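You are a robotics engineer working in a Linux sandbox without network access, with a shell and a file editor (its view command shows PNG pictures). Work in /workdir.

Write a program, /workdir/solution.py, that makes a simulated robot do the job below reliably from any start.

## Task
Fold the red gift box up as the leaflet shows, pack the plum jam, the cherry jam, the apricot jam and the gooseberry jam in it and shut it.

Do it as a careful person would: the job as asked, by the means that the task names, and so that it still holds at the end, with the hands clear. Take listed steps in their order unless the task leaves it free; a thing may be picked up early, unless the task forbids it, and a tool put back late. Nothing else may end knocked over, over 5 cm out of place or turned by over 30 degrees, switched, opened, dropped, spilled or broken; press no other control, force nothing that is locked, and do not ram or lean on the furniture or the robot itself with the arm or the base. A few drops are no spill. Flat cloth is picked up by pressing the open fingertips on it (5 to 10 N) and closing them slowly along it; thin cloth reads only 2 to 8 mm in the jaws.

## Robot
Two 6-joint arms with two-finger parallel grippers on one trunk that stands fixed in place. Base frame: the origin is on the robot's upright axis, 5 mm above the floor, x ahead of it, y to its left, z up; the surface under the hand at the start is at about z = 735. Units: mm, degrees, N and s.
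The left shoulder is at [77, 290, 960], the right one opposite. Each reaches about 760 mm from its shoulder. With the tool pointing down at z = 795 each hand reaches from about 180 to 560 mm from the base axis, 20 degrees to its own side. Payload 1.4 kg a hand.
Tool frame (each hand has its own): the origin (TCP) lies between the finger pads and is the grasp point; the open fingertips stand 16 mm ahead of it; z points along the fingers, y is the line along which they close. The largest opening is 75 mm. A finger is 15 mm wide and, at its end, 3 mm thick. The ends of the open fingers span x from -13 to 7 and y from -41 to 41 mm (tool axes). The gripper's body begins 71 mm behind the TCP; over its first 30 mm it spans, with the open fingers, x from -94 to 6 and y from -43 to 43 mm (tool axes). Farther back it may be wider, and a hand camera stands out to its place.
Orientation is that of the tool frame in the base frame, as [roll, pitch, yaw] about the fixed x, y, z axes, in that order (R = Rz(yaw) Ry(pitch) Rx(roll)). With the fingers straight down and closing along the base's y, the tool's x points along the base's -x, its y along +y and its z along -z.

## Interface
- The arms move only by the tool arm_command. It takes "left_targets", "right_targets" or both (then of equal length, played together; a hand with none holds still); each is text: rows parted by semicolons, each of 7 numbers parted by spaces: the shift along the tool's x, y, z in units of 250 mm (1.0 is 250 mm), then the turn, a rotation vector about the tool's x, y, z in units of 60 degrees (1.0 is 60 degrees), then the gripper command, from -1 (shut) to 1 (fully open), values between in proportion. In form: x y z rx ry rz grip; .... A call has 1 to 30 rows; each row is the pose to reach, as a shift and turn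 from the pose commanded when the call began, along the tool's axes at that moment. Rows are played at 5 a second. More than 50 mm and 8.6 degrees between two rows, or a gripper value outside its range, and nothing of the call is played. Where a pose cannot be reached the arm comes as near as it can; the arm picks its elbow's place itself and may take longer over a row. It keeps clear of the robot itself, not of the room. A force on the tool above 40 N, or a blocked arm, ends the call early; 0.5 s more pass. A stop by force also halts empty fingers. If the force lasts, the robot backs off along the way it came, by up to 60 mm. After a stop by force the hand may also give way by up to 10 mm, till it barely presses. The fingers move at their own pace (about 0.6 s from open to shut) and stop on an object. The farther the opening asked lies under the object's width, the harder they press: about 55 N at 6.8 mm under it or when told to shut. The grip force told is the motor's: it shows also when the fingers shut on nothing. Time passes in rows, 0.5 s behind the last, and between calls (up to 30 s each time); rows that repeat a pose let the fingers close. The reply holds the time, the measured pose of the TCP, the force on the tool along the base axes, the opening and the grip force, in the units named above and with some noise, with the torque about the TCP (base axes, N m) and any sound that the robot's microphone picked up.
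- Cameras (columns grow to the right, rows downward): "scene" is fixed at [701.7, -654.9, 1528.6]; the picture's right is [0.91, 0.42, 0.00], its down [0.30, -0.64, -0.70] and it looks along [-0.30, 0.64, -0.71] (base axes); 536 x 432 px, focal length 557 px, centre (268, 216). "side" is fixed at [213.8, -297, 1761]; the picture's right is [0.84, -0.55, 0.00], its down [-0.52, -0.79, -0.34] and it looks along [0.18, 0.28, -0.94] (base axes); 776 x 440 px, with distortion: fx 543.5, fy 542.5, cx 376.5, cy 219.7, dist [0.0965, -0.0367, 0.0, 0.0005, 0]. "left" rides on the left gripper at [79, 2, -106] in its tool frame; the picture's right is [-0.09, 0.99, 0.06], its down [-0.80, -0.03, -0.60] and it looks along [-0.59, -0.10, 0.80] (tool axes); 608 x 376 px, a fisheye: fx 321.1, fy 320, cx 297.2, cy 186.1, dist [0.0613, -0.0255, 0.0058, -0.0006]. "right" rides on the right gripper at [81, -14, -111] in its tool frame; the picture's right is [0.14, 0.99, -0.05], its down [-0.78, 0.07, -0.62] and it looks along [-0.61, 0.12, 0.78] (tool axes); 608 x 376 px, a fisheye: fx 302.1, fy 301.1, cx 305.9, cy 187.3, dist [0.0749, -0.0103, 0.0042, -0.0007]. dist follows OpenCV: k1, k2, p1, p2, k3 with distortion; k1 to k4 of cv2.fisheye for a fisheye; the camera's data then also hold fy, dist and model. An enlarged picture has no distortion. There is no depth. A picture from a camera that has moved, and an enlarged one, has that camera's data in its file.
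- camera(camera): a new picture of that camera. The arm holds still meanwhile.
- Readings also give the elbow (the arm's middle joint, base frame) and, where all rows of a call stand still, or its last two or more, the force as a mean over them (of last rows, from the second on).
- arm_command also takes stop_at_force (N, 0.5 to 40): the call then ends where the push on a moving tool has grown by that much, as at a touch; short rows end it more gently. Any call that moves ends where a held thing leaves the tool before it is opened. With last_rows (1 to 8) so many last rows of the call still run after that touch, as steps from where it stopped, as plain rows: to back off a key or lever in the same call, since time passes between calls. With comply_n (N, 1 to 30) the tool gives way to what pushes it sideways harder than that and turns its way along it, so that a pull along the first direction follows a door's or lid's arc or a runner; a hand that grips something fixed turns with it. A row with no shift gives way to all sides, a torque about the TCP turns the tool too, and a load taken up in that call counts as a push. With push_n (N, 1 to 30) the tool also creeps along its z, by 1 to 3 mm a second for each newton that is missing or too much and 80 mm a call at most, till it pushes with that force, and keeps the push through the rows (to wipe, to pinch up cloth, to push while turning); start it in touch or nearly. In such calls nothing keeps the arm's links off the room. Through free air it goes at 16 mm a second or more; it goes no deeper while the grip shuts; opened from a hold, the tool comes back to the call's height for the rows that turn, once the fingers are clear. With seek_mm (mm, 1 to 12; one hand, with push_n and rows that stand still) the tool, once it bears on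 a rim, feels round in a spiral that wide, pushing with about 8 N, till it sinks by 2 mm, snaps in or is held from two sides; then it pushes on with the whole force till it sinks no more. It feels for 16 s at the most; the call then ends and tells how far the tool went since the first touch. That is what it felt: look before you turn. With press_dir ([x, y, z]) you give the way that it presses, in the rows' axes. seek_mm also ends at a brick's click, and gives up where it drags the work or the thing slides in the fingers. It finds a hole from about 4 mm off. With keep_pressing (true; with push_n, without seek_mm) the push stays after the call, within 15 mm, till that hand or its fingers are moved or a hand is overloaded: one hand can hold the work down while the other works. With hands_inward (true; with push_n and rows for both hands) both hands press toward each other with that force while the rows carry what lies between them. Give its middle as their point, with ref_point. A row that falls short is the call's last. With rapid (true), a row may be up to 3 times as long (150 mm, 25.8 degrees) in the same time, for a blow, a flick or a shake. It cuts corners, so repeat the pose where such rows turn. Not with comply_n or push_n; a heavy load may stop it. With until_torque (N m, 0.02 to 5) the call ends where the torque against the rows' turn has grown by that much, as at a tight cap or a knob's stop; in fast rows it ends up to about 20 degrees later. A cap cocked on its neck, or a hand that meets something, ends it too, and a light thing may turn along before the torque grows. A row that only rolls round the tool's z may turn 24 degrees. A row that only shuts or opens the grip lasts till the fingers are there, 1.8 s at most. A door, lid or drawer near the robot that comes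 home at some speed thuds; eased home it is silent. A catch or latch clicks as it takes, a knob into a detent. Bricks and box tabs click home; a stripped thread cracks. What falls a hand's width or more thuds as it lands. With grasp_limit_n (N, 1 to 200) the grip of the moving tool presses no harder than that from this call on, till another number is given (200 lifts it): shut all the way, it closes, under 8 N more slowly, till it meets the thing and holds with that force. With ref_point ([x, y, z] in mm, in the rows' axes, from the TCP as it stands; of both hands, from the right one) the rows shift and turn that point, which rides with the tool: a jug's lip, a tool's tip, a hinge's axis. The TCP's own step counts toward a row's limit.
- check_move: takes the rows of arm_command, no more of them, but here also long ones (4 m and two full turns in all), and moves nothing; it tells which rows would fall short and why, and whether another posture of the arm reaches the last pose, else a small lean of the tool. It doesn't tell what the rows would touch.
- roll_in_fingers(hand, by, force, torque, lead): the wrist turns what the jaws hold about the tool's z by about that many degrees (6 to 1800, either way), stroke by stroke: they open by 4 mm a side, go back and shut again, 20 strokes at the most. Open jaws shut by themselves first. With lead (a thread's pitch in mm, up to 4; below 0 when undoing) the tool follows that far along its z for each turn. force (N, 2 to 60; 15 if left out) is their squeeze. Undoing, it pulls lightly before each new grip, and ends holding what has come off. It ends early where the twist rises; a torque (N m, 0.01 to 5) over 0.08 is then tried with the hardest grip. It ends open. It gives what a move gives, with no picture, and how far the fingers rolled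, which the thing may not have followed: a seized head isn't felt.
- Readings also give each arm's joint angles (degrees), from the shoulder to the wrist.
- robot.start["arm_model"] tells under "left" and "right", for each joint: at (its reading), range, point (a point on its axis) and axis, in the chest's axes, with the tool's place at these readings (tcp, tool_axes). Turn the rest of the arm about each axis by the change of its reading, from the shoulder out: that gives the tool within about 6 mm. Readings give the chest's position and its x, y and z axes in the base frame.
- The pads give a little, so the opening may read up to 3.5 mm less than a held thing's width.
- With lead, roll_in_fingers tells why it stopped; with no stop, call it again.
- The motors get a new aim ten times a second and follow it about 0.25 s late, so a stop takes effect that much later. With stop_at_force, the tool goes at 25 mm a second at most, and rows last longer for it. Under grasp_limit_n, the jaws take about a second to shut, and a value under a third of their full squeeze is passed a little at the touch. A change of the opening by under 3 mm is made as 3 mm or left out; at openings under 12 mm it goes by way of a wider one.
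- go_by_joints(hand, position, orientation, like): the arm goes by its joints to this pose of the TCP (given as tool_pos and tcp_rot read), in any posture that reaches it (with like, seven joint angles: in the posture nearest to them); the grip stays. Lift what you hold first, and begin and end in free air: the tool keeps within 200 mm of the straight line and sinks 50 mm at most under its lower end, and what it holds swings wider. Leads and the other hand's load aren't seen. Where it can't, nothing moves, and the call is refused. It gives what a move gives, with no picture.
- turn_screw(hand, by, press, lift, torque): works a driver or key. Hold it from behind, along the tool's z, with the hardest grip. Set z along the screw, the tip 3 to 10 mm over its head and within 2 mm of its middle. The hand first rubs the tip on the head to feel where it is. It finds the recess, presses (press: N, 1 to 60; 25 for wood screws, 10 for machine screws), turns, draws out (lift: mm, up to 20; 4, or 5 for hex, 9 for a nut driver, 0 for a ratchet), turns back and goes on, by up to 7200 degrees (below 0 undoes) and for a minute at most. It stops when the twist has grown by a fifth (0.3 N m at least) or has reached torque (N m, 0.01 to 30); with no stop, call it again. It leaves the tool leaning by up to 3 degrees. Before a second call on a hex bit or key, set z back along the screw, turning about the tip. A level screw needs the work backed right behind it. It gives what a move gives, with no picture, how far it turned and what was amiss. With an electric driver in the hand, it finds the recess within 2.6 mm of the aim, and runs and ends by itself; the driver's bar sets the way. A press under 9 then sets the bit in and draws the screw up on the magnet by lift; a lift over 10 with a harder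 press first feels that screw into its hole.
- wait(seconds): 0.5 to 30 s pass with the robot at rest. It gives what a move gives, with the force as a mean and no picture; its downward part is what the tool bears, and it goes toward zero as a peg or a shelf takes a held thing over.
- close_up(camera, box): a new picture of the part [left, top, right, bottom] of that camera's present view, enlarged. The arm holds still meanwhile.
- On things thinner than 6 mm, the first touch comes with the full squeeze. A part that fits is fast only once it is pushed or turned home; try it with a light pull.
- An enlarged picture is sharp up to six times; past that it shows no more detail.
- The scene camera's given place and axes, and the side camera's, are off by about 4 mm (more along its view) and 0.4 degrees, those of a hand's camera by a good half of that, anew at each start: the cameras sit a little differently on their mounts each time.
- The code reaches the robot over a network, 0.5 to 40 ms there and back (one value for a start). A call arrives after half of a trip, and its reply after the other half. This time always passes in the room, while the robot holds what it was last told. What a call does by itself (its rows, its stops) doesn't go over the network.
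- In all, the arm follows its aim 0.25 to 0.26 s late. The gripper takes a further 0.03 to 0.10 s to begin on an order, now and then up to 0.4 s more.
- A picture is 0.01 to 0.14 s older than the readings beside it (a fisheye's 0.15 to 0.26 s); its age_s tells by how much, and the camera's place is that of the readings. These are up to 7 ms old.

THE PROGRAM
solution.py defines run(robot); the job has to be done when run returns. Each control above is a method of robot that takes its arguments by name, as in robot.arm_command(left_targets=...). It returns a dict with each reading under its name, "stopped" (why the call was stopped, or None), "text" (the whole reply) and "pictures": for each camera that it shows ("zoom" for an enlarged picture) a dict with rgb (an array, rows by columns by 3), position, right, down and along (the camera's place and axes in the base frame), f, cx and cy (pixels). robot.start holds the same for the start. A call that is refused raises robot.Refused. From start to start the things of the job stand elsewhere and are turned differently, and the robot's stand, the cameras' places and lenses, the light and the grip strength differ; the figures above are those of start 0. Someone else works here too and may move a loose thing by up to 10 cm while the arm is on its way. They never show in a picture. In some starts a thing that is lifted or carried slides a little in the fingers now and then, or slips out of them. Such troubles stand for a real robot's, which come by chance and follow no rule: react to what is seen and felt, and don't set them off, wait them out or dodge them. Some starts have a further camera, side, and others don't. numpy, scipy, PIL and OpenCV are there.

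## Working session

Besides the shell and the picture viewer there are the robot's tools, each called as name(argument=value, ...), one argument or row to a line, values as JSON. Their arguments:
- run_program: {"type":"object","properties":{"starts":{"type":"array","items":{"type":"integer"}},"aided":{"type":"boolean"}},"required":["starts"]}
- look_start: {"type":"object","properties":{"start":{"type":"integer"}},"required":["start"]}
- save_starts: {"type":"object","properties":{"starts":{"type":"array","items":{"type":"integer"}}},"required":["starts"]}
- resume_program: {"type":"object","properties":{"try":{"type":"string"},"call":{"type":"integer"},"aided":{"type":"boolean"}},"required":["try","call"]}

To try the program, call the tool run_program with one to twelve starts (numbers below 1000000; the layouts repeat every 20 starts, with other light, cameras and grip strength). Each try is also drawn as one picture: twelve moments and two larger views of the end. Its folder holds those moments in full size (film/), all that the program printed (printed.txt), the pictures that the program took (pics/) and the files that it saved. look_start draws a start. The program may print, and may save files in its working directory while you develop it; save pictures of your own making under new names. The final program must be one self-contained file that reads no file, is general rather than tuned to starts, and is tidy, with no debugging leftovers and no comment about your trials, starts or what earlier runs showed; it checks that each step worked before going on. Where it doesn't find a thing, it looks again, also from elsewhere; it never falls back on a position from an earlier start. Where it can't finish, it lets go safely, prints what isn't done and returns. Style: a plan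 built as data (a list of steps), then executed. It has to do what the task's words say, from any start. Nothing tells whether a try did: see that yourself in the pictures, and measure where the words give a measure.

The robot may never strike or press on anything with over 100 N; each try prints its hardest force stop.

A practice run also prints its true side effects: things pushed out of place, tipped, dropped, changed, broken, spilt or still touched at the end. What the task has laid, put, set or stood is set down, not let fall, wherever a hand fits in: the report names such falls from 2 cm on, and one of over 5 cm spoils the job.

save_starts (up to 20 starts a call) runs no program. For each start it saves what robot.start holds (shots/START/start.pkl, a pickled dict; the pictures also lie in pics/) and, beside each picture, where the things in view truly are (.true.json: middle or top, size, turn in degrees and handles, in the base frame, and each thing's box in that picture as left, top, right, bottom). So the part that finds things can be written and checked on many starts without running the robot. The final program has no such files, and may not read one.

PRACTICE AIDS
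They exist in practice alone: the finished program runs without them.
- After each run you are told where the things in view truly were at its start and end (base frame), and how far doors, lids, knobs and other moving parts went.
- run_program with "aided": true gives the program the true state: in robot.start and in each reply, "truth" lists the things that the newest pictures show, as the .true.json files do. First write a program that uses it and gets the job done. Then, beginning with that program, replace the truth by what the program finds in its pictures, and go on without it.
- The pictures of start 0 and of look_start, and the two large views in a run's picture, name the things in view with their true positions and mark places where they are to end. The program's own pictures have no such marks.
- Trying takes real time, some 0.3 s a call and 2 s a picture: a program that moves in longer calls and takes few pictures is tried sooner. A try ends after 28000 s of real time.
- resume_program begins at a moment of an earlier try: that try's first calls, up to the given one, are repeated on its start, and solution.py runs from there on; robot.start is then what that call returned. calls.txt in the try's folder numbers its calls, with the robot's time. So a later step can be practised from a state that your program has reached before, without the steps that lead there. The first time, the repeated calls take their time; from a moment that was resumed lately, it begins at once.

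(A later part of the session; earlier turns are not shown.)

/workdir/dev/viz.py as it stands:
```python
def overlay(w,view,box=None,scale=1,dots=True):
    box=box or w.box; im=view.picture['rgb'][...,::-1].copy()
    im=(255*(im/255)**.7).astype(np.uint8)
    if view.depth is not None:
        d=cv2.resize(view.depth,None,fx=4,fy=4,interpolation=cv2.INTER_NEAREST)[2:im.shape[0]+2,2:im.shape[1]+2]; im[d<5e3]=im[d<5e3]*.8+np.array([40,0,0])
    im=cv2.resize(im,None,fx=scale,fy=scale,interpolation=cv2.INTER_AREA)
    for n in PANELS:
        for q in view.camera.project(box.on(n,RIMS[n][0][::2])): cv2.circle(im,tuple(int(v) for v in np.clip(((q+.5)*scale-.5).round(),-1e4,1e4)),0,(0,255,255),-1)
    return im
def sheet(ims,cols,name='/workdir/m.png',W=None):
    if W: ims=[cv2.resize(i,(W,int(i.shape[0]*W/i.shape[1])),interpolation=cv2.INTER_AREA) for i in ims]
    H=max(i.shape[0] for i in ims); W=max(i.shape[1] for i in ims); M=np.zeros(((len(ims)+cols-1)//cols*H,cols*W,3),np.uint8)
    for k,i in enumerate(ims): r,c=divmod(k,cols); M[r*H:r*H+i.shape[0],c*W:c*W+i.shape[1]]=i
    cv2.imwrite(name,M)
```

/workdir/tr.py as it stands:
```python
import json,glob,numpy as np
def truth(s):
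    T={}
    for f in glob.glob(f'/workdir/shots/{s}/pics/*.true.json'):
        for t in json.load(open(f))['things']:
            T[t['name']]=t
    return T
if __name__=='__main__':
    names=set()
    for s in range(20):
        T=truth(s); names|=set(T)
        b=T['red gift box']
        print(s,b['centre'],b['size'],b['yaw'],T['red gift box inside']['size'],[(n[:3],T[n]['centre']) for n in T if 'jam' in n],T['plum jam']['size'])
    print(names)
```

```bash
cd /workdir && ls && wc -l src/*.py dev/*.py && cat mk.sh && cat src/a_geom.py
```

```text
__pycache__
dev
m.png
m1.png
m2.png
mk.sh
mm.py
mont.py
pics
runs
shots
solution.py
src
start0
tr.py
  313 src/a_geom.py
  234 src/b_vision.py
  255 src/c_motion.py
    7 dev/an0.py
    6 dev/an1.py
   10 dev/an10.py
   15 dev/an11.py
   12 dev/an12.py
   32 dev/an13.py
    9 dev/an14.py
   13 dev/an15.py
   34 dev/an2.py
    6 dev/an3.py
   20 dev/an4.py
   43 dev/an5.py
   22 dev/an6.py
   13 dev/an7.py
   15 dev/an8.py
   13 dev/an9.py
   34 dev/e1.py
   29 dev/e2.py
   28 dev/e3.py
   24 dev/e4.py
    5 dev/e5.py
   31 dev/e6.py
    2 dev/env.py
    7 dev/env2.py
   56 dev/harness.py
   43 dev/lib0.py
  114 dev/lib1.py
   36 dev/vis0.py
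   14 dev/viz.py
   15 dev/x1.py
 1510 total
if [ -z "$1" ]; then cat src/*.py > solution.py; else cat src/[a-y]_*.py dev/harness.py dev/$1.py > solution.py; fi
python3 -m py_compile solution.py
"""Fold the gift box up, pack the four jams in it and shut it.

Lengths are in mm, angles in degrees and forces in N. The box frame has its origin in the
middle of the box's floor; u points to the left side, v to the front wall and z up.
"""
import itertools
from collections import namedtuple

import cv2
import numpy as np
from scipy.ndimage import map_coordinates
from scipy.spatial.transform import Rotation

# ---------------------------------------------------------------- geometry

X, Y, Z = np.eye(3)
NONE = np.zeros(3)
DOWN = np.diag([-1.0, 1.0, -1.0])
HANDS = ("left", "right")


def sind(angle):
    return np.sin(np.radians(angle))


def cosd(angle):
    return np.cos(np.radians(angle))


def atan2d(y, x):
    return np.degrees(np.arctan2(y, x))


def wrap(angle):
    return (angle + 180) % 360 - 180


def norm(vectors):
    return np.linalg.norm(vectors, axis=-1)


def unit(vectors):
    return vectors / (norm(vectors)[..., None] + 1e-12)


def turn(axis, angle):
    return cv2.Rodrigues(np.asarray(axis, float) * np.radians(angle))[0]


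def rotvec(rotation):
    return Rotation.from_matrix(rotation).as_rotvec(degrees=True)


def pointing(yaw, tilt=0, toward=0):
    """A tool that points down, its camera looking along `yaw`, its fingers tilted `toward`."""
    return turn([sind(toward), -cosd(toward), 0], tilt) @ turn(Z, yaw) @ DOWN


def twist(axis, point):
    """The motion of one degree about a line, as (shift of the origin, turn)."""
    return np.radians(np.r_[np.cross(point, axis), axis])


class Camera:
    """The lens and the place of the camera that took a picture."""

    def __init__(self, picture):
        self.place = np.array(picture["position"], float)
        self.axes = np.array([picture["right"], picture["down"], picture["along"]], float).T
        self.focal = np.array([picture["f"], picture.get("fy", picture["f"])], float)
        self.centre = np.array([picture["cx"], picture["cy"]], float) - 0.5
        self.dist = None if picture.get("dist") is None else np.array(picture["dist"], float)
        self.fisheye = picture.get("model") == "fisheye"
        self.size = np.array(picture["rgb"].shape[1::-1])

    def project(self, points):
        x, y, z = np.moveaxis((np.asarray(points) - self.place) @ self.axes, -1, 0)
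        if self.fisheye:
            radius = np.hypot(x, y) + 1e-9
            angle = np.minimum(np.arctan2(radius, z), 1.5)
            scale = angle * np.polyval(np.r_[self.dist[::-1], 1], angle**2) / radius
            a, b = x * scale, y * scale
        else:
            a, b = x / np.maximum(z, 1), y / np.maximum(z, 1)
            if self.dist is not None:
                k1, k2, p1, p2, k3 = self.dist
                r2 = np.minimum(a * a + b * b, 1)
                scale = 1 + r2 * (k1 + r2 * (k2 + r2 * k3))
                a, b = (a * scale + 2 * p1 * a * b + p2 * (r2 + 2 * a * a),
                        b * scale + p1 * (r2 + 2 * b * b) + 2 * p2 * a * b)
        return np.stack([a, b], -1) * self.focal + self.centre

    def rays(self, pixels):
        flat = ((np.asarray(pixels, float) - self.centre) / self.focal).reshape(-1, 1, 2)
        if self.dist is not None:
            undistort = cv2.fisheye.undistortPoints if self.fisheye else cv2.undistortPoints
            flat = undistort(flat, np.eye(3), self.dist)
        rays = unit(np.c_[flat[:, 0], np.ones(len(flat))]) @ self.axes.T
        return rays.reshape(np.shape(pixels)[:-1] + (3,))


# ---------------------------------------------------------------- the arms

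SHELF = np.array([[-160.0, -425, 800], [160, 425, 860]])  # the slab that carries both arms
MAST = np.array([[-20.0, 0, z, 45] for z in range(880, 1700, 50)])
JOINTS = [0, 1, 3, 4, 5, 6]
STIFFNESS = np.array([80, 80, 80, 10, 10, 10.0])  # N m per radian
FRICTION_LAG = np.array([0.35, 1.1, 0.95, 1.0, 0.95, 1.0])
UPPER_ARM, FOREARM, WRIST_DROP = 264.0, np.array([245.0, 0, 60]), 74.0
WRIST = np.array([-44.0, 0, -166.3])  # where the last two axes meet, in the tool frame
LINK_MASS = np.array([1.2, 0.85, 0.46, 0.35, 0.7])
TIP = np.array([0, 0, 16.0])
OPEN = 75.0
# Balls (x, y, z, radius) that cover a finger, the gripper's body and the wrist motor.
FINGER_BALLS = np.array([[1, 1, 11, 5], [-3, 2, 0, 7], [-9, 3, -12, 10], [-3, 9, -28, 11],
                         [-28, 5, -32, 11], [-6, 16, -48, 15], [-62, 10, -52, 14]], float)
BODY_BALLS = np.array([[-14, 30, -72, 22], [-14, -30, -72, 22], [-80, 32, -70, 22],
                       [-80, -32, -70, 22], [-44, 0, -112, 36], [40, 0, -112, 12],
                       [89, 0, -116, 22], [-40, 0, -174, 38]], float)
MOTOR_BALLS = np.array([[68, 0, 0, 35], [64, 0, 26, 34], [10, 0, 68, 48]], float)
FINGER_HULL = np.array([[7, 0, 16], [-4, 0, 16], [7, 2, 16], [7, 8, -10], [7, 29, -48], [7, 29, -60],
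                        [7, 0, -60], [-45, 0, -30], [-97, 0, -48], [-97, 29, -52]], float)

Frames = namedtuple("Frames", "tcp tool axes points wrist")


class Arm:
    """The kinematics of one arm; joint angles are taken as for the left one."""

    def __init__(self, hand, start):
        model = start["arm_model"][hand]
        self.hand = hand
        self.foot = np.r_[model["point"][0][:2], start["chest position"][2]]
        sign = 1 if hand == "left" else -1
        self.signs = np.array([sign, 1, 1, 1, sign, sign])
        limits = np.array([self.angles(ends) for ends in np.array(model["range"]).T])
        self.low, self.high = limits.min(0), limits.max(0)

    def angles(self, reading):
        middle = np.array([0, 0, 90, 90, 90, 0.0])
        return (np.asarray(reading, float)[JOINTS] - middle) * self.signs

    def forward(self, q):
        swing = turn(Z, -q[0])
        upper, fore, wrist = (swing @ turn(Y, pitch) for pitch in np.cumsum(q[1:4]))
        shoulder = self.foot + 20 * swing[:, 0]
        elbow = shoulder + UPPER_ARM * upper[:, 2]
        knuckle = elbow + fore @ FOREARM
        centre = knuckle - WRIST_DROP * wrist[:, 2]
        tool = wrist @ turn(X, q[4]) @ turn(Z, q[5]) @ DOWN
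        across = swing[:, 1]
        axes = np.array([-Z, across, across, across, wrist[:, 0], -tool[:, 2]])
        points = np.array([self.foot, shoulder, elbow, knuckle, centre, centre])
        return Frames(centre - tool @ WRIST, tool, axes, points, wrist)

    def inverse(self, tcp, tool):
        """Joint angles for a pose; they lie outside the limits where it can't be reached."""
        centre = tcp + tool @ WRIST - self.foot
        swing = atan2d(centre[1], centre[0])
        m = turn(Z, -swing) @ tool @ DOWN
        pitch = atan2d(m[0, 2], m[2, 2])
        out = np.hypot(*centre[:2]) - 20 + WRIST_DROP * sind(pitch)
        up = centre[2] + WRIST_DROP * cosd(pitch)
        span, fore = np.hypot(out, up), norm(FOREARM)
        lift, bend = np.degrees(np.arccos(np.clip(
            [(UPPER_ARM**2 + span**2 - fore**2) / (2 * UPPER_ARM * span),
             (span**2 - UPPER_ARM**2 - fore**2) / (2 * UPPER_ARM * fore)], -1, 1)))
        shoulder = atan2d(out, up) - lift
        elbow = bend - atan2d(FOREARM[0], FOREARM[2])
        return np.array([-swing, shoulder, elbow, pitch - shoulder - elbow,
                         np.degrees(np.arcsin(-m[1, 2])), atan2d(m[1, 0], m[1, 1])])

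    def slack(self, q):
        """How far the joints stay from their limits and from a stretched elbow."""
        return min(np.min(q - self.low), np.min(self.high - q), q[2] + 62)

    def weight_torque(self, q):
        frames = self.forward(q)
        _, shoulder, elbow, knuckle, centre, _ = frames.points
        masses = np.array([(shoulder + elbow) / 2, (elbow + knuckle) / 2, centre + 60 * frames.wrist[:, 0],
                           centre, centre + frames.tool @ [10, 0, 75]])
        first = [0, 0, 1, 2, 3, 4]
        arms = [LINK_MASS[k:] @ (masses[k:] - point) for k, point in zip(first, frames.points)]
        return np.sum(np.cross(arms, -0.00981 * Z) * frames.axes, 1)

    def levers(self, q, at=TIP):
        """Rows that turn a force at a point of the tool into joint torques (N m)."""
        frames = self.forward(q)
        return np.cross(frames.axes, frames.tcp + frames.tool @ at - frames.points) / 1000

    def balls(self, q, gap):
        """Balls that cover the arm; those of the fingers come first."""
        frames = self.forward(q)
        finger = FINGER_BALLS + [0, gap / 2, 0, 0]
        hand = np.vstack([finger, finger * [1, -1, 1, 1], BODY_BALLS])
        _, shoulder, elbow, knuckle, centre, _ = frames.points
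        links = np.vstack([np.linspace(knuckle, elbow, 6)[1:], np.linspace(elbow, shoulder, 6)[1:]])
        return np.vstack([np.c_[hand[:, :3] @ frames.tool.T + frames.tcp, hand[:, 3]],
                          np.c_[MOTOR_BALLS[:, :3] @ frames.wrist.T + centre, MOTOR_BALLS[:, 3]],
                          np.c_[links, [42, 44, 50, 62, 55, 48, 48, 48, 48, 55]]])


def gap_between(balls, others):
    if not len(others):
        return np.inf
    return np.min(norm(balls[:, None, :3] - others[:, :3]) - balls[:, None, 3] - others[:, 3])


def gap_to_shelf(balls):
    outside = np.maximum(SHELF[0] - balls[:, :3], balls[:, :3] - SHELF[1])
    return np.min(norm(np.maximum(outside, 0)) + np.minimum(outside.max(1), 0) - balls[:, 3])


# ---------------------------------------------------------------- the box

HALF_CARD = 1.5
# A panel hinges on its parent along the line through `pivot`; flat, it reaches out along `out`.
Panel = namedtuple("Panel", "parent pivot out outline")


def mirrored(half):
    return half + [(-u, v) for u, v in reversed(half)]


def make_panels():
    panels = {
        "floor": Panel(None, NONE, X, mirrored([(91.5, -76.6), (91.5, 76.5)])),
        "front": Panel("floor", 76.5 * Y, Y, mirrored([(93.2, 76.5), (93.2, 127.6)])),
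        "top": Panel("front", 127.6 * Y, Y, mirrored([(89.2, 127.6), (89.2, 134.2)])),
        "inner": Panel("top", 134.2 * Y, Y, mirrored([(89, 134.2), (86, 183.8), (67, 183.8), (65, 186.7),
                                                      (35, 186.7), (33, 183.8)])),
        "back": Panel("floor", -76.6 * Y, -Y, mirrored([(91.7, -127.8), (91.7, -76.6)])),
        "lid": Panel("back", -127.8 * Y, -Y, mirrored([(88, -270.7), (88, -127.8)])),
        "flap": Panel("lid", -270.7 * Y, -Y, mirrored([(70.5, -314.3), (82.3, -270.7)])),
    }
    side = [(91.5, -74), (142.8, -74), (142.8, 74), (91.5, 74)]
    ear = [(95, 73.2), (141, 73.2), (141, 114), (131, 132.7), (95, 132.7)]
    wing = [(87, -264.8), (129.7, -248.7), (129.7, -181.5), (118.5, -160), (112, -150), (104, -141.5),
            (94, -135.7), (87, -134.5)]
    for name, s in (("left", 1), ("right", -1)):
        def placed(outline, t=1):
            return [(s * u, t * v) for u, v in outline][::s * t]
        panels[f"{name} side"] = Panel("floor", 91.5 * s * X, s * X, placed(side))
        panels[f"{name} front ear"] = Panel(f"{name} side", 73.2 * Y, Y, placed(ear))
        panels[f"{name} back ear"] = Panel(f"{name} side", -73.2 * Y, -Y, placed(ear, -1))
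        panels[f"{name} wing"] = Panel("lid", 87 * s * X, s * X, placed(wing))
    return panels


def rim_points(panel, spacing=4.0):
    """Points along a flat panel's outline, with the outward direction at each."""
    corners = np.c_[panel.outline, np.zeros(len(panel.outline))]
    points, outward = [], []
    for a, b in zip(corners, np.roll(corners, -1, 0)):
        count = int(norm(b - a) / spacing)
        points += [a + (b - a) * (k + 0.5) / count for k in range(count)]
        outward += [np.cross(unit(b - a), Z)] * count
    return np.array(points), np.array(outward)


def face_points(panel, spacing=12.0):
    outline = np.array(panel.outline, np.float32)
    grid = itertools.product(*(np.linspace(a + 3, b - 3, max(1, round((b - a) / spacing)))
                               for a, b in zip(outline.min(0), outline.max(0))))
    return np.array([(u, v, 0) for u, v in grid if cv2.pointPolygonTest(outline, (u, v), True) > 2])


PANELS = make_panels()
HINGES = list(PANELS)[1:]
RIMS = {name: rim_points(panel) for name, panel in PANELS.items()}
FACES = {name: face_points(panel) for name, panel in PANELS.items()}


def lineage(name):
    """The hinges between the floor and a panel."""
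    return [] if name == "floor" else lineage(PANELS[name].parent) + [name]


class Box:
    """The box at one place with its hinges at given angles."""

    def __init__(self, place, yaw, angles):
        self.place, self.yaw, self.angles = np.array(place, float), float(yaw), dict(angles)
        self.axes = turn(Z, yaw)
        self.frames = {"floor": (self.axes, self.place)}
        for name in HINGES:
            panel = PANELS[name]
            axes, origin = self.frames[panel.parent]
            bent = axes @ turn((panel.out[1], -panel.out[0], 0), self.angles[name])
            self.frames[name] = (bent, origin + (axes - bent) @ panel.pivot)

    def bent(self, angles):
        return Box(self.place, self.yaw, {**self.angles, **angles})

    def at(self, u, v, z):
        return self.place + self.axes @ [u, v, z]

    def local(self, points):
        return (points - self.place) @ self.axes

    def on(self, name, flat):
        """Where points of the flat blank lie now."""
        axes, origin = self.frames[name]
        return np.asarray(flat, float) @ axes.T + origin

    def hinge(self, name):
        panel = PANELS[name]
        return self.frames[name][0] @ np.cross(panel.out, Z), self.on(name, panel.pivot)

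    def cloud(self, names=PANELS):
        return np.vstack([self.on(name, FACES[name]) for name in names])
```

```bash
cd /workdir && cat src/b_vision.py
```

```text
# ---------------------------------------------------------------- seeing

def sample(image, pixels, outside=np.nan, order=1):
    return map_coordinates(image, [pixels[..., 1], pixels[..., 0]], order=order, cval=outside)


class View:
    """One picture, with how much each pixel looks like card and what the robot hides in it."""

    COARSE = 4

    def __init__(self, source, picture, joints, gaps):
        self.source, self.picture, self.joints, self.gaps = source, picture, dict(joints), dict(gaps)
        self.rgb = cv2.GaussianBlur(picture["rgb"].astype(np.float32), (0, 0), 0.7)
        red, green = self.rgb[..., 0], self.rgb[..., 1]
        self.redness = (red - green) / (red + green + 8)
        self.camera = Camera(picture)
        self.depth = self.card = None
        self.play = np.zeros(6)

    def prepare(self, balls, on_card):
        """Mask what the robot hides, and take the card's colour from the given points."""
        camera = self.camera
        grid = np.stack(np.meshgrid(*(np.arange(0, n + self.COARSE, self.COARSE) for n in camera.size)), -1)
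        rays = camera.rays(grid)
        to_balls = balls[:, :3] - camera.place
        along = rays @ to_balls.T
        hit = (norm(to_balls) ** 2 - along**2 < (balls[:, 3] + 7) ** 2) & (along > 0)
        depth = np.where(hit, along - balls[:, 3], 1e4).min(-1)
        walls = (SHELF + [[-4], [4]] - camera.place) / (rays[..., None, :] + 1e-9)
        enter, leave = walls.min(-2).max(-1), walls.max(-2).min(-1)
        depth = np.where((enter < leave) & (enter > 0), np.minimum(enter, depth), depth).astype(np.float32)
        for hull in self.own_hand:
            cv2.fillConvexPoly(depth, cv2.convexHull(np.round(hull / self.COARSE).astype(np.int32)), 0)
        self.depth = cv2.erode(depth, np.ones((5, 5), np.uint8))
        seen = sample(self.redness, camera.project(on_card))[self.shows(on_card)]
        level = np.median(seen[seen > 0.16]) if np.sum(seen > 0.16) > 10 else 0.3
        self.card = self.redness / level

    def shows(self, points, pixels=None):
        pixels = self.camera.project(points) if pixels is None else pixels
        inside = np.all((pixels > 3) & (pixels < self.camera.size - 4), -1)
        return inside & (sample(self.depth, pixels / self.COARSE, 0, 0) > norm(points - self.camera.place))

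    def votes(self, points):
        """1 where the picture shows card at a point, -1 where it shows none, 0 where it can't tell."""
        pixels = self.camera.project(points)
        return np.clip(4 * sample(self.card, pixels, 0) - 2.4, -1, 1) * self.shows(points, pixels)

    def rim(self, points, outward, normal):
        """Rim points moved onto the face that is seen, their pixels, and the outward way there."""
        facing = np.sum((self.camera.place - points) * normal, -1, keepdims=True)
        points = points + HALF_CARD * np.sign(facing) * normal
        pixels = self.camera.project(points)
        way = unit(self.camera.project(points + np.cross(normal, outward)) - pixels)[..., ::-1] * [1, -1]
        way *= np.sign(np.sum((self.camera.project(points + outward) - pixels) * way, -1, keepdims=True))
        return points, pixels, way

    def silhouette(self, box):
        mask = np.zeros(self.card.shape, np.uint8)
        for name, side in itertools.product(PANELS, (HALF_CARD, -HALF_CARD)):
            pixels = self.camera.project(box.on(name, RIMS[name][0] + side * Z))
            cv2.fillPoly(mask, [np.round(np.clip(pixels, -3000, 3000) * 4).astype(np.int32)], 1, shift=2)
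        return mask

    def outline_matches(self, box, names, reach):
        """For the model's outline: panel, point, outward way and pixels to the edge in the picture."""
        panel = np.concatenate([[name] * len(RIMS[name][0]) for name in names])
        parts = [(box.on(name, RIMS[name][0]), RIMS[name][1] @ box.frames[name][0].T,
                  np.tile(box.frames[name][0][:, 2], (len(RIMS[name][0]), 1))) for name in names]
        points, pixels, way = self.rim(*(np.vstack(part) for part in zip(*parts)))
        scale = self.camera.focal[0] / norm(points - self.camera.place)
        mask = self.silhouette(box)
        keep = self.shows(points, pixels)
        for step in (2 + 3 * scale, 5 + 5 * scale):
            keep &= sample(mask, pixels + step[:, None] * way, 1, 0) == 0
        panel, points, pixels, way, scale = (a[keep] for a in (panel, points, pixels, way, scale))
        span = np.ceil(max(2.5, reach * np.median(np.r_[scale, 1]))) + 4
        steps = np.arange(-span, span + 0.1, 0.5)
        line = pixels[:, None] + steps[:, None] * way[:, None]
        card = sample(self.card, line)
        colour = sample(self.rgb[..., 0] - self.rgb[..., 1], line)
        drop = np.nan_to_num(colour[:, 6:-10] - colour[:, 10:-6])
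        inner, outer = card[:, :-16], card[:, 16:]
        strength = np.where((inner > 0.65) & (outer < 0.6) & (inner - outer > 0.4), drop, 0)
        strength *= sample(self.depth, line[:, 8:-8] / self.COARSE, 0, 0) > norm(points - self.camera.place)[:, None]
        best = np.clip(np.argmax(strength / (1 + (steps[8:-8] / span) ** 2), 1), 1, drop.shape[1] - 2)
        before, peak, after = (drop[np.arange(len(best)), best + k] for k in (-1, 0, 1))
        shift = np.clip((after - before) / (4 * np.maximum(2 * peak - before - after, 1e-3)), -0.5, 0.5)
        found = strength[np.arange(len(best)), best] > 4
        return panel, points, way, np.where(found, steps[8:-8][best] + shift, np.nan), scale

    def rim_support(self, points, outward, normal):
        """How well the picture bears out rims at these points: by an outline or by a cut edge."""
        face, pixels, way = self.rim(points, outward, normal)
        inner, outer = (np.clip(sample(self.card, pixels + k * way, 0), 0, 1) for k in (-3, 3))
        middle = self.camera.project(points)
        width = np.sum((middle - pixels) * way, -1, keepdims=True)
        left, cut, right = (sample(self.card, middle + k * (abs(width) + 3) * way, 0) for k in (-1, 0, 1))
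        flank = np.minimum(left, right)
        groove = np.clip(4 * (flank - cut) / np.maximum(flank, 0.7) - 0.2, 0, 1) * (flank > 0.6)
        return np.maximum(np.clip(2 * (inner - outer) - 0.6, 0, 1), groove * (width[..., 0] > 0.3)) * self.shows(face, pixels)


class World:
    """A Gaussian estimate of the box and of the errors of the arms and the cameras."""

    SPREAD = {
        "box": [20, 20, 8, 6],
        "hinges": [0.05] * len(HINGES),
        "scene": [4, 4, 7, 0.4, 0.4, 0.4],
        "side": [4, 4, 7, 0.4, 0.4, 0.4],
        **{hand: [2, 2, 3, 0.25, 0.25, 0.25] for hand in HANDS},
        **{hand + " offsets": [1, 1, 1, 2.5, 2.5, 2.5] for hand in HANDS},
        **{hand + " sag": [0.001, 0.1, 0.1, 0.5, 0.5, 0.5] for hand in HANDS},
    }
    PLAY = np.array([0.15, 0.1, 0.1, 0.2, 0.2, 0.2])

    def __init__(self, arms, table):
        self.arms = arms
        ends = np.cumsum([len(spread) for spread in self.SPREAD.values()])
        self.slot = {name: np.arange(end - len(self.SPREAD[name]), end) for name, end in zip(self.SPREAD, ends)}
        self.slot.update(zip(HINGES, self.slot["hinges"]))
        self.mean = np.zeros(ends[-1])
        self.mean[2] = table + HALF_CARD
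        self.cov = np.diag(np.concatenate(list(self.SPREAD.values())) ** 2.0)

    def __getitem__(self, name):
        return self.mean[self.slot[name]]

    @property
    def box(self):
        return Box(self.mean[:3], self.mean[3], zip(HINGES, self["hinges"]))

    def forget(self, index, value, spread):
        self.cov[index, :] = self.cov[:, index] = 0
        self.cov[index, index] = spread**2
        self.mean[index] = value

    def joint_error(self, hand, q):
        return self[hand + " offsets"] + self[hand + " sag"] * self.arms[hand].weight_torque(q)

    def place_camera(self, view):
        """Put the view's camera where it truly is; return how each unknown would move it."""
        camera = view.camera = Camera(view.picture)
        joints = np.zeros((6, 6))
        moves = np.zeros((len(self.mean), 6))
        if view.source in HANDS:
            arm, q = self.arms[view.source], view.joints[view.source]
            read, true = arm.forward(q), arm.forward(q + self.joint_error(view.source, q) + view.play)
            change = true.tool @ read.tool.T
            camera.place, camera.axes = true.tcp + change @ (camera.place - read.tcp), change @ camera.axes
            joints = np.array([twist(*line) for line in zip(true.axes, true.points)])
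            moves[self.slot[view.source + " offsets"]] = joints
            moves[self.slot[view.source + " sag"]] = joints * arm.weight_torque(q)[:, None]
        mount = self[view.source]
        camera.place = camera.place + camera.axes @ mount[:3]
        camera.axes = camera.axes @ turn(mount[3:], 1)
        moves[self.slot[view.source]] = ([np.r_[axis, NONE] for axis in camera.axes.T]
                                         + [twist(axis, camera.place) for axis in camera.axes.T])
        return moves, joints

    def prepare(self, view, on_card, others=()):
        balls, view.own_hand = [MAST, *others], []
        for hand, arm in self.arms.items():
            q, gap = view.joints[hand], view.gaps[hand]
            if hand != view.source:
                balls.append(arm.balls(q + self.joint_error(hand, q), gap))
                continue
            frames, finger = arm.forward(q), FINGER_HULL + [0, gap / 2, 0]
            rail = np.array([[x, y, z] for x, z in ((7, -56), (7, -120)) for y in (-55, -25, 0, 25, 55)])
            view.own_hand = [Camera(view.picture).project(hull @ frames.tool.T + frames.tcp)
                             for hull in (finger, finger * [1, -1, 1], rail)]
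        self.place_camera(view)
        view.prepare(np.vstack(balls), on_card)

    def locate(self, views, centre, reach, yaws, names=PANELS):
        """Search the table for the place where the box covers most of the red in the views."""
        cell, storey = 5, 12
        shape = Box(NONE, 0, self.box.angles).cloud(names)[::2]
        count = round(reach / cell)
        half = count + int(norm(shape[:, :2]).max() / cell) + 2
        grid = cell * np.stack(np.meshgrid(*[np.arange(-half, half + 1)] * 2, [0], indexing="ij"), -1)[:, :, 0]
        levels = np.round(shape[:, 2] / storey).astype(int)
        votes = {level: sum(view.votes(grid + [*centre[:2], self.mean[2] + storey * level]) for view in views)
                 for level in set(levels)}
        best = []
        for yaw in yaws:
            cells = np.round(shape @ turn(Z, yaw).T / cell).astype(int) + half - count
            score = sum(votes[level][i:i + 2 * count + 1, j:j + 2 * count + 1]
                        for (i, j, _), level in zip(cells, levels))
            shift = cell * (np.array(np.unravel_index(score.argmax(), score.shape)) - count)
            best.append((score.max() / len(shape), *(centre[:2] + shift), wrap(yaw)))
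        score, *pose = max(best)
        for index, value, spread in zip((0, 1, 3), pose, (15, 15, 5)):
            self.forget(index, value, spread)
        return score

    def fit(self, views, names=PANELS, reaches=(16, 10, 6, 3, 2, 2), start=None):
        """Fit the estimate to the card's outline; return the share of the outline that was found."""
        size = len(self.mean)
        prior = np.r_[self.mean, np.zeros(6 * len(views))]
        prior_info = np.diag(np.r_[np.zeros(size), np.tile(self.PLAY, len(views)) ** -2.0])
        prior_info[:size, :size] = np.linalg.inv(self.cov)
        state = np.concatenate([self.mean if start is None else start] + [view.play for view in views])
        self.mean = state[:size]
        for k, view in enumerate(views):
            view.play = state[size + 6 * k:size + 6 * k + 6]
        for reach in reaches:
            info, pull, box, close = prior_info.copy(), prior_info @ (prior - state), self.box, []
            for k, view in enumerate(views):
                moves = np.zeros((len(state), 6))
                moves[:size], moves[size + 6 * k:size + 6 * k + 6] = (-m for m in self.place_camera(view))
                moves[:3, :3], moves[3] = np.eye(3), twist(Z, box.place)
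                moves[self.slot["hinges"]] = [twist(*box.hinge(name)) for name in HINGES]
                panel, points, way, miss, scale = view.outline_matches(box, names, reach)
                view.close = abs(miss) < np.maximum(1.5, 2 * scale)
                close += list(view.close)
                here = view.camera.project(points)
                slope = np.stack([np.sum((view.camera.project(points + e) - here) * way, 1) for e in (X, Y, Z)], 1)
                rows = np.c_[slope, np.cross(points, slope)] @ moves.T
                for name in HINGES:
                    rows[:, self.slot[name]] *= np.isin(panel, [n for n in names if name in lineage(n)])
                noise = np.hypot(0.5, scale * max(0.4, reach / 4))
                weight = np.nan_to_num(1 / (1 + (miss / noise) ** 2) / (2 * np.hypot(0.4, scale * reach / 6)) ** 2)
                info += rows.T @ (rows * weight[:, None])
                pull += rows.T @ np.nan_to_num(miss * weight)
            state += np.linalg.solve(info, pull)
        self.cov = np.linalg.inv(info)[:size, :size]
        for view in views:
            self.place_camera(view)
        return np.sum(close) / max(len(close), 60)
```

```bash
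cd /workdir && cat src/c_motion.py dev/harness.py dev/x1.py dev/env2.py
```

```text
# ---------------------------------------------------------------- moving

class Trouble(Exception):
    """A step didn't go as planned."""


class Aim(namedtuple("Aim", "point tool gap finger force", defaults=(0, 0, NONE))):
    """Where a fingertip (finger -1 or 1; 0 is between both) is to be, and how hard it pushes."""

    @property
    def offset(self):
        return TIP + Y * self.finger * self.gap / 2

    @property
    def tcp(self):
        return self.point - self.tool @ self.offset

    def but(self, **changes):
        return self._replace(**changes)

    def by(self, finger):
        return self.but(finger=finger, point=self.tcp + self.tool @ self.but(finger=finger).offset)

    def shifted(self, shift):
        return self.but(point=self.point + shift, force=NONE)

    def backed(self, distance):
        return self.shifted(-distance * self.tool[:, 2])

    def steps_to(self, end, stride):
        start = self.by(end.finger)
        spin = rotvec(end.tool @ start.tool.T)
        count = max(norm(end.point - start.point) / stride, norm(spin) / min(stride, 6),
                    norm(end.force - start.force) / 5, 1)
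        return [Aim(start.point + f * (end.point - start.point), turn(spin, f) @ start.tool,
                    start.gap + f * (end.gap - start.gap), end.finger, start.force + f * (end.force - start.force))
                for f in np.linspace(0, 1, int(np.ceil(count)) + 1)[1:]]


class Hand:
    """What one hand was last told."""

    def __init__(self, arm, start):
        self.told = arm.angles(start[arm.hand + "_joint angles"])
        frames = arm.forward(self.told)
        self.aim = Aim(frames.tcp + frames.tool @ TIP, frames.tool, OPEN)
        self.drift = np.zeros(6)
        self.trim = np.zeros(6)
        self.known = False


class Rig:
    """The robot, moved in true coordinates with its errors, friction and softness made up for."""

    def __init__(self, robot):
        self.robot, self.reading = robot, dict(robot.start)
        self.fixed = {name: picture for name, picture in robot.start["pictures"].items() if name not in HANDS}
        self.arms = {hand: Arm(hand, robot.start) for hand in HANDS}
        self.hands = {hand: Hand(self.arms[hand], robot.start) for hand in HANDS}
        self.world = World(self.arms, table=739)
        self.obstacles = np.zeros((0, 4))

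    def call(self, control, **arguments):
        reply = getattr(self.robot, control)(**arguments)
        self.reading.update(reply)
        return reply

    def wait(self, seconds):
        self.call("wait", seconds=seconds)

    def joints(self, hand):
        return self.arms[hand].angles(self.reading[hand + "_joint angles"])

    def gap(self, hand):
        return max(0.0, float(self.reading[hand + "_finger_gap"]))

    def where(self, hand, finger=0):
        q = self.joints(hand)
        frames = self.arms[hand].forward(q + self.world.joint_error(hand, q))
        return Aim(frames.tcp + frames.tool @ TIP, frames.tool, self.gap(hand)).by(finger)

    def solve(self, hand, aim):
        q = self.arms[hand].inverse(aim.tcp, aim.tool)
        return q - self.world.joint_error(hand, q)

    def balls(self, hand, q, gap):
        return self.arms[hand].balls(q + self.world.joint_error(hand, q), gap)

    def room_at(self, hand, q, gap, other=None):
        """The least spare room of a posture; a degree short of a joint's limit counts as 2 mm."""
        mate = HANDS[hand == "left"]
        mate_q, mate_gap = (self.joints(mate), self.gap(mate)) if other is None else (self.solve(mate, other), other.gap)
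        as_read, true = self.arms[hand].balls(q, gap), self.balls(hand, q, gap)
        body = true[2 * len(FINGER_BALLS):]
        return min(2 * self.arms[hand].slack(q) - 4, gap_to_shelf(as_read) - 16, gap_to_shelf(true) - 6,
                   gap_between(as_read, self.arms[mate].balls(mate_q, mate_gap)) - 10, gap_between(as_read, MAST),
                   gap_between(true, self.obstacles), np.min(body[:, 2] - body[:, 3]) - self.world.mean[2])

    def room(self, hand, aims, other=None):
        least = np.inf
        for aim in aims:
            q = self.solve(hand, aim)
            postures = [q, q + self.give(hand, q, aim)] if aim.force.any() else [q]
            least = min([least] + [self.room_at(hand, posture, aim.gap, other) for posture in postures])
            if least < -15:
                break
        return least

    def give(self, hand, q, aim):
        """How far the joints have to be told beyond a posture for the hand to push as aimed."""
        return np.degrees(self.arms[hand].levers(q, aim.offset) @ aim.force / STIFFNESS)

    def play(self, hand, postures, **options):
        """Run the arm through (joint angles, opening) pairs, a row each unless they lie too far apart."""
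        arm, state, rows = self.arms[hand], self.hands[hand], []
        last = state.told
        for q, gap in postures:
            q = np.clip(q, arm.low + 0.5, arm.high - 0.5)
            a, b = arm.forward(last), arm.forward(q)
            count = int(max(norm(b.tcp - a.tcp) / 35, norm(rotvec(b.tool @ a.tool.T)) / 7.5, abs(q - last).max() / 9))
            rows += [(between, gap) for between in np.linspace(last, q, count + 2)[1:]]
            last = q
        for first in range(0, len(rows), 30):
            origin, text = arm.forward(state.told), []
            for q, gap in rows[first:first + 30]:
                frames = arm.forward(q)
                row = np.r_[(frames.tcp - origin.tcp) @ origin.tool / 250, rotvec(origin.tool.T @ frames.tool) / 60,
                            np.clip(2 * gap / OPEN - 1, -1, 1)]
                text.append(" ".join(f"{value:.6f}" for value in row))
            reply = self.call("arm_command", **{hand + "_targets": "; ".join(text)}, **options)
            state.told = q
            if reply["stopped"] or "out of reach" in reply["text"]:
                state.told, state.aim, state.known = self.joints(hand), self.where(hand), False
                state.trim = np.zeros(6)
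                raise Trouble(f"the {hand} arm stopped: {reply['stopped'] or 'out of reach'}")

    def posture(self, hand, aim, before):
        """What to tell the joints for an aim, and where they should then be."""
        state, q = self.hands[hand], self.solve(hand, aim)
        state.drift = np.clip(state.drift + (q - before) / 0.15, -1, 1)
        return q + FRICTION_LAG * state.drift + self.give(hand, q, aim) + state.trim, q

    def move(self, hand, *aims, stride=15, rest=1, jaws=None, **options):
        """Go straight through the aims; `jaws` is an opening to ask for in place of theirs."""
        state, rows = self.hands[hand], []
        q = self.solve(hand, state.aim)
        for aim in aims:
            for step in state.aim.steps_to(aim, stride):
                told, q = self.posture(hand, step, q)
                rows.append((told, step.gap if jaws is None else jaws))
            state.aim = aim
        self.play(hand, rows + rows[-1:] * rest, **options)

    def settle(self, hand, **options):
        """Take out what friction has left of the last move."""
        state = self.hands[hand]
        state.drift = np.zeros(6)
        told, _ = self.posture(hand, state.aim, self.joints(hand))
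        self.play(hand, [(told, options.pop("jaws", state.aim.gap))] * 2, **options)

    def shove(self, hand, *aims, stride=6, most=6, **options):
        """Follow the aims against a load of up to `most`, leaning in as far as the hand falls behind."""
        state = self.hands[hand]
        limit = np.degrees(most * np.array([0.45, 0.45, 0.4, 0.27, 0.2, 0.06]) / STIFFNESS)
        for aim in aims:
            for step in state.aim.steps_to(aim, stride):
                self.move(hand, step, stride=2 * stride, rest=0, **options)
                behind = self.solve(hand, step) - self.joints(hand)
                state.trim = np.clip(state.trim + 0.6 * behind, -limit, limit)

    def relax(self, hand, **options):
        """Stop pushing and stay where the hand is."""
        state = self.hands[hand]
        state.trim, state.drift = np.zeros(6), np.zeros(6)
        state.aim = self.where(hand, state.aim.finger).by(0).but(gap=state.aim.gap)
        self.move(hand, state.aim, **options)

    def free_way(self, hand, postures, gap):
        """The least spare room along a way through postures, the card included."""
        card = np.c_[self.world.box.cloud(), np.full(sum(map(len, FACES.values())), 6)]
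        way = np.vstack([np.linspace(a, b, int(abs(a - b).max() / 8) + 3)[1:] for a, b in zip(postures, postures[1:])])
        return min(min(self.room_at(hand, q, gap), gap_between(self.balls(hand, q, gap), card)) for q in way[:-1])

    def travel(self, hand, aim, **options):
        """Go through free air to an aim, by a detour if the direct way is blocked."""
        state = self.hands[hand]
        if not state.known:
            self.regain(hand)
        start, end, gap = self.solve(hand, state.aim), self.solve(hand, aim), max(aim.gap, state.aim.gap)
        lifts = [np.array([side, -lift, lift / 4, 0, 0, 0]) for side in (0, -15 * self.arms[hand].signs[0])
                 for lift in (8, 16, 28)]
        ways = [[start, end]] + [[start, start + lift, end + lift, end] for lift in lifts]
        ways += [[start, start + lift, self.solve(hand, self.parked(hand)), end + lift, end] for lift in lifts[:2]]
        rated = []
        for way in ways:
            rated.append((self.free_way(hand, way, gap), way))
            if rated[-1][0] > 6:
                break
        room, way = max(rated, key=lambda pair: pair[0])
        if room < -6:
            raise Trouble(f"no free way for the {hand} arm")
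        jaws = options.pop("jaws", aim.gap)
        state.aim = aim
        told, _ = self.posture(hand, aim, way[-2])
        self.play(hand, [(q, jaws) for q in way[1:-1] + [told] * 2], **options)

    def regain(self, hand):
        """Make the commanded pose known again by giving one outright."""
        state, arm = self.hands[hand], self.arms[hand]
        state.told = np.clip(self.joints(hand), arm.low + 3, arm.high - 3)
        frames = arm.forward(state.told)
        angles = Rotation.from_matrix(frames.tool).as_euler("xyz", degrees=True)
        self.call("go_by_joints", hand=hand, position=frames.tcp.tolist(), orientation=angles.tolist())
        state.aim, state.known = self.where(hand), True

    def parked(self, hand):
        side = self.arms[hand].signs[0]
        return Aim(np.array([300, 440 * side, 950.0]), pointing(25 * side, 10, 25 * side))

    def park(self, *hands):
        for hand in hands:
            if norm(self.hands[hand].aim.point - self.parked(hand).point) > 1 or not self.hands[hand].known:
                self.travel(hand, self.parked(hand))

    def bearing(self, hand, point):
        reach = point - self.arms[hand].foot
        return atan2d(reach[1], reach[0])

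    def snap(self, source, around=None):
        """A new view; of a fixed camera, the part that holds the given points."""
        if around is None:
            picture = self.call("camera", camera=source)["pictures"][source]
        else:
            camera = Camera(self.fixed[source])
            pixels = camera.project(around)
            half = np.max(np.ptp(pixels, axis=0) / camera.size) * camera.size / 2 + 28
            middle = np.clip((pixels.min(0) + pixels.max(0)) / 2, 20, camera.size - 20)
            part = np.clip([middle - half, middle + half], 0, camera.size).ravel()
            picture = self.call("close_up", camera=source, box=[int(edge) for edge in part])["pictures"]["zoom"]
        return View(source, picture, {hand: self.joints(hand) for hand in HANDS}, {hand: self.gap(hand) for hand in HANDS})

    def peer(self, hand, target, yaw, tilt, toward, height):
        """Take a hand camera's picture of a target; the angles count from the arm's own bearing."""
        bearing = self.bearing(hand, target)
        for lean, share in itertools.product((0, 10, 20, 30), (1, 0.7, 0.3)):
            tool = (turn([sind(bearing), -cosd(bearing), 0], lean)
                    @ pointing(bearing + share * yaw, tilt, bearing + share * toward))
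            aim = Aim(target - tool @ [-25, 0, height], tool)
            if self.room(hand, [aim]) > 5:
                self.travel(hand, aim)
                self.wait(1)
                return self.snap(hand)
        raise Trouble(f"the {hand} camera can't be brought into view")


# ---- dev harness
import pickle,time,os
np.set_printoptions(suppress=True,precision=1,linewidth=200)
TN={'front':'front wall','top':'wall top','inner':'inner wall','back':'back wall','lid':'lid','flap':'lid flap','left wing':'left lid wing','right wing':'right lid wing'}
AB={n:(''.join(w[0] for w in n.split()).upper() if ' ' in n else n) for n in HINGES}
class Spy:
    def __init__(s,robot,n=0):
        s.r=robot; s.start=robot.start; s.Refused=robot.Refused; s.n=n; s.T={}; s.note(robot.start); s.k=0
    def note(s,r):
        for t in r.get('truth',[]): s.T[t['name']]=t
    def __getattr__(s,k):
        f=getattr(s.r,k)
        def g(**kw):
            s.n+=1; r=f(**kw); s.note(r)
            if 'out of reach' in r['text']: print([l for l in r['text'].split('\n') if 'reach' in l][0][-110:])
            for l in r['text'].split('\n'):
                if 'sound' in l or 'click' in l or 'thud' in l: print('  ~',l[:80])
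            return r
        return g
    def box(s):
        b=s.T['red gift box']
        return Box(b['centre'],wrap(b['yaw']-180),{n:s.T.get('red gift box '+TN.get(n,n),{'now':0})['now'] for n in HINGES})
def plain(o):
    if isinstance(o,Aim): return ('Aim',tuple(o))
    if isinstance(o,dict): return {k:plain(v) for k,v in o.items()}
    return o
def unplain(o):
    if isinstance(o,tuple) and len(o)==2 and isinstance(o[0],str) and o[0]=='Aim': return Aim(*o[1])
    if isinstance(o,dict): return {k:unplain(v) for k,v in o.items()}
    return o
def checkpoint(g,name):
    d={k:v for k,v in g.__dict__.items() if k not in('robot','arms','hands','world','views')}
    d['reading']={k:v for k,v in d['reading'].items() if k not in('pictures','truth')}
    pickle.dump(dict(n=g.robot.n,g=plain(d),hands={h:plain(v.__dict__) for h,v in g.hands.items()},mean=g.world.mean,cov=g.world.cov,T=g.robot.T),open(f'ck{g.robot.n}.pkl','wb')); print(f'[ck {g.robot.n} {name}]')
def restore(cls,robot,path):
    if not path: return cls(Spy(robot))
    d=pickle.load(open('/workdir/runs/%s/ck%d.pkl'%path,'rb')); g=cls(Spy(robot,d['n'])); g.__dict__.update(unplain(d['g'])); g.robot.T={**d['T'],**g.robot.T}
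    for h in HANDS: g.hands[h].__dict__.update(unplain(d['hands'][h]))
    g.world.mean,g.world.cov=d['mean'].copy(),d['cov']; return g
def show(g,tag,h=None,end='\n'):
    s=g.robot
    if not s.T: return
    b=s.box(); old=s.__dict__.get('old',{}); tl=s.T['red gift box']['tilt']
    new={'box':'%d,%d,%d'%(b.place[0],b.place[1],b.yaw)+(' tilt%d'%tl if tl else ''),**{AB[n]:'%d'%round(v) for n,v in b.angles.items()}}; s.old=new
    t=' '.join(f'{k}={v}' for k,v in new.items() if old.get(k,'0')!=v)
    if h: a=g.where(h,g.hands[h].aim.finger); t+=' %s(%d,%d,%d g%d)'%(h[0],*b.local(a.point).round(),round(a.gap))
    print(tag,t,end=end)
def cheat(g,names=HINGES,pose=True):
    b=g.robot.box(); w=g.world
    if pose:
        for i,v in((0,b.place[0]),(1,b.place[1]),(3,b.yaw)): w.forget(i,v+g.__dict__.get('bias',np.zeros(4))[i],1)
    for n in names: w.forget(w.slot[n],b.angles[n],.5)
def shoot(g,src,around=None):
    v=g.snap(src,around); cv2.imwrite('s%02d.png'%g.robot.k,v.picture['rgb'][...,::-1]); g.robot.k+=1
def dumpviews(vs,name,**kw):
    pickle.dump(dict(views=[(v.source,v.picture,v.joints,v.gaps) for v in vs],**kw),open(name+'.pkl','wb'))
def run(robot):
    g=restore(Rig,robot,None); w=g.world; t0=time.time()
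    g.park(*HANDS)
    vs=[g.snap(c) for c in g.fixed]
    tab=np.array([[x,y,740] for x in range(150,560,10) for y in range(-450,350,10)])
    for v in vs: w.prepare(v,tab)
    w.locate(vs,np.array([350,0]),250,range(-180,180,5)); b=w.box
    vs=[g.snap(c,b.cloud()) for c in g.fixed]
    for h in HANDS:
        v0=20 if h=='left' else -90
        for dv,*p in((0,0,15,0,230),(0,80,25,70,190),(40,35,40,0,170),(-30,-35,5,0,150),(0,-80,25,-70,190),(-40,-60,25,60,200),(30,60,25,-60,200),(0,100,10,0,160),(0,-100,10,0,160),(40,0,0,0,140)):
            try: vs.append(g.peer(h,b.at(0,v0+dv,0),*p))
            except Trouble as e: print(e)
        g.park(h)
    dumpviews(vs,'cal',start={k:v for k,v in robot.start.items()}); print(time.time()-t0)
import sys,glob,pickle,time; sys.path.insert(0,'/workdir')
for f in sorted(glob.glob('/workdir/src/[a-y]_*.py')): exec(compile(open(f).read(),f,'exec'))
np.set_printoptions(suppress=True,precision=1,linewidth=200)
from tr import truth
SAVED=list(range(20))+list(range(20,420,21))
def shot(s): return pickle.load(open(f'/workdir/shots/{s}/start.pkl','rb'))
exec(open('/workdir/dev/viz.py').read())
```

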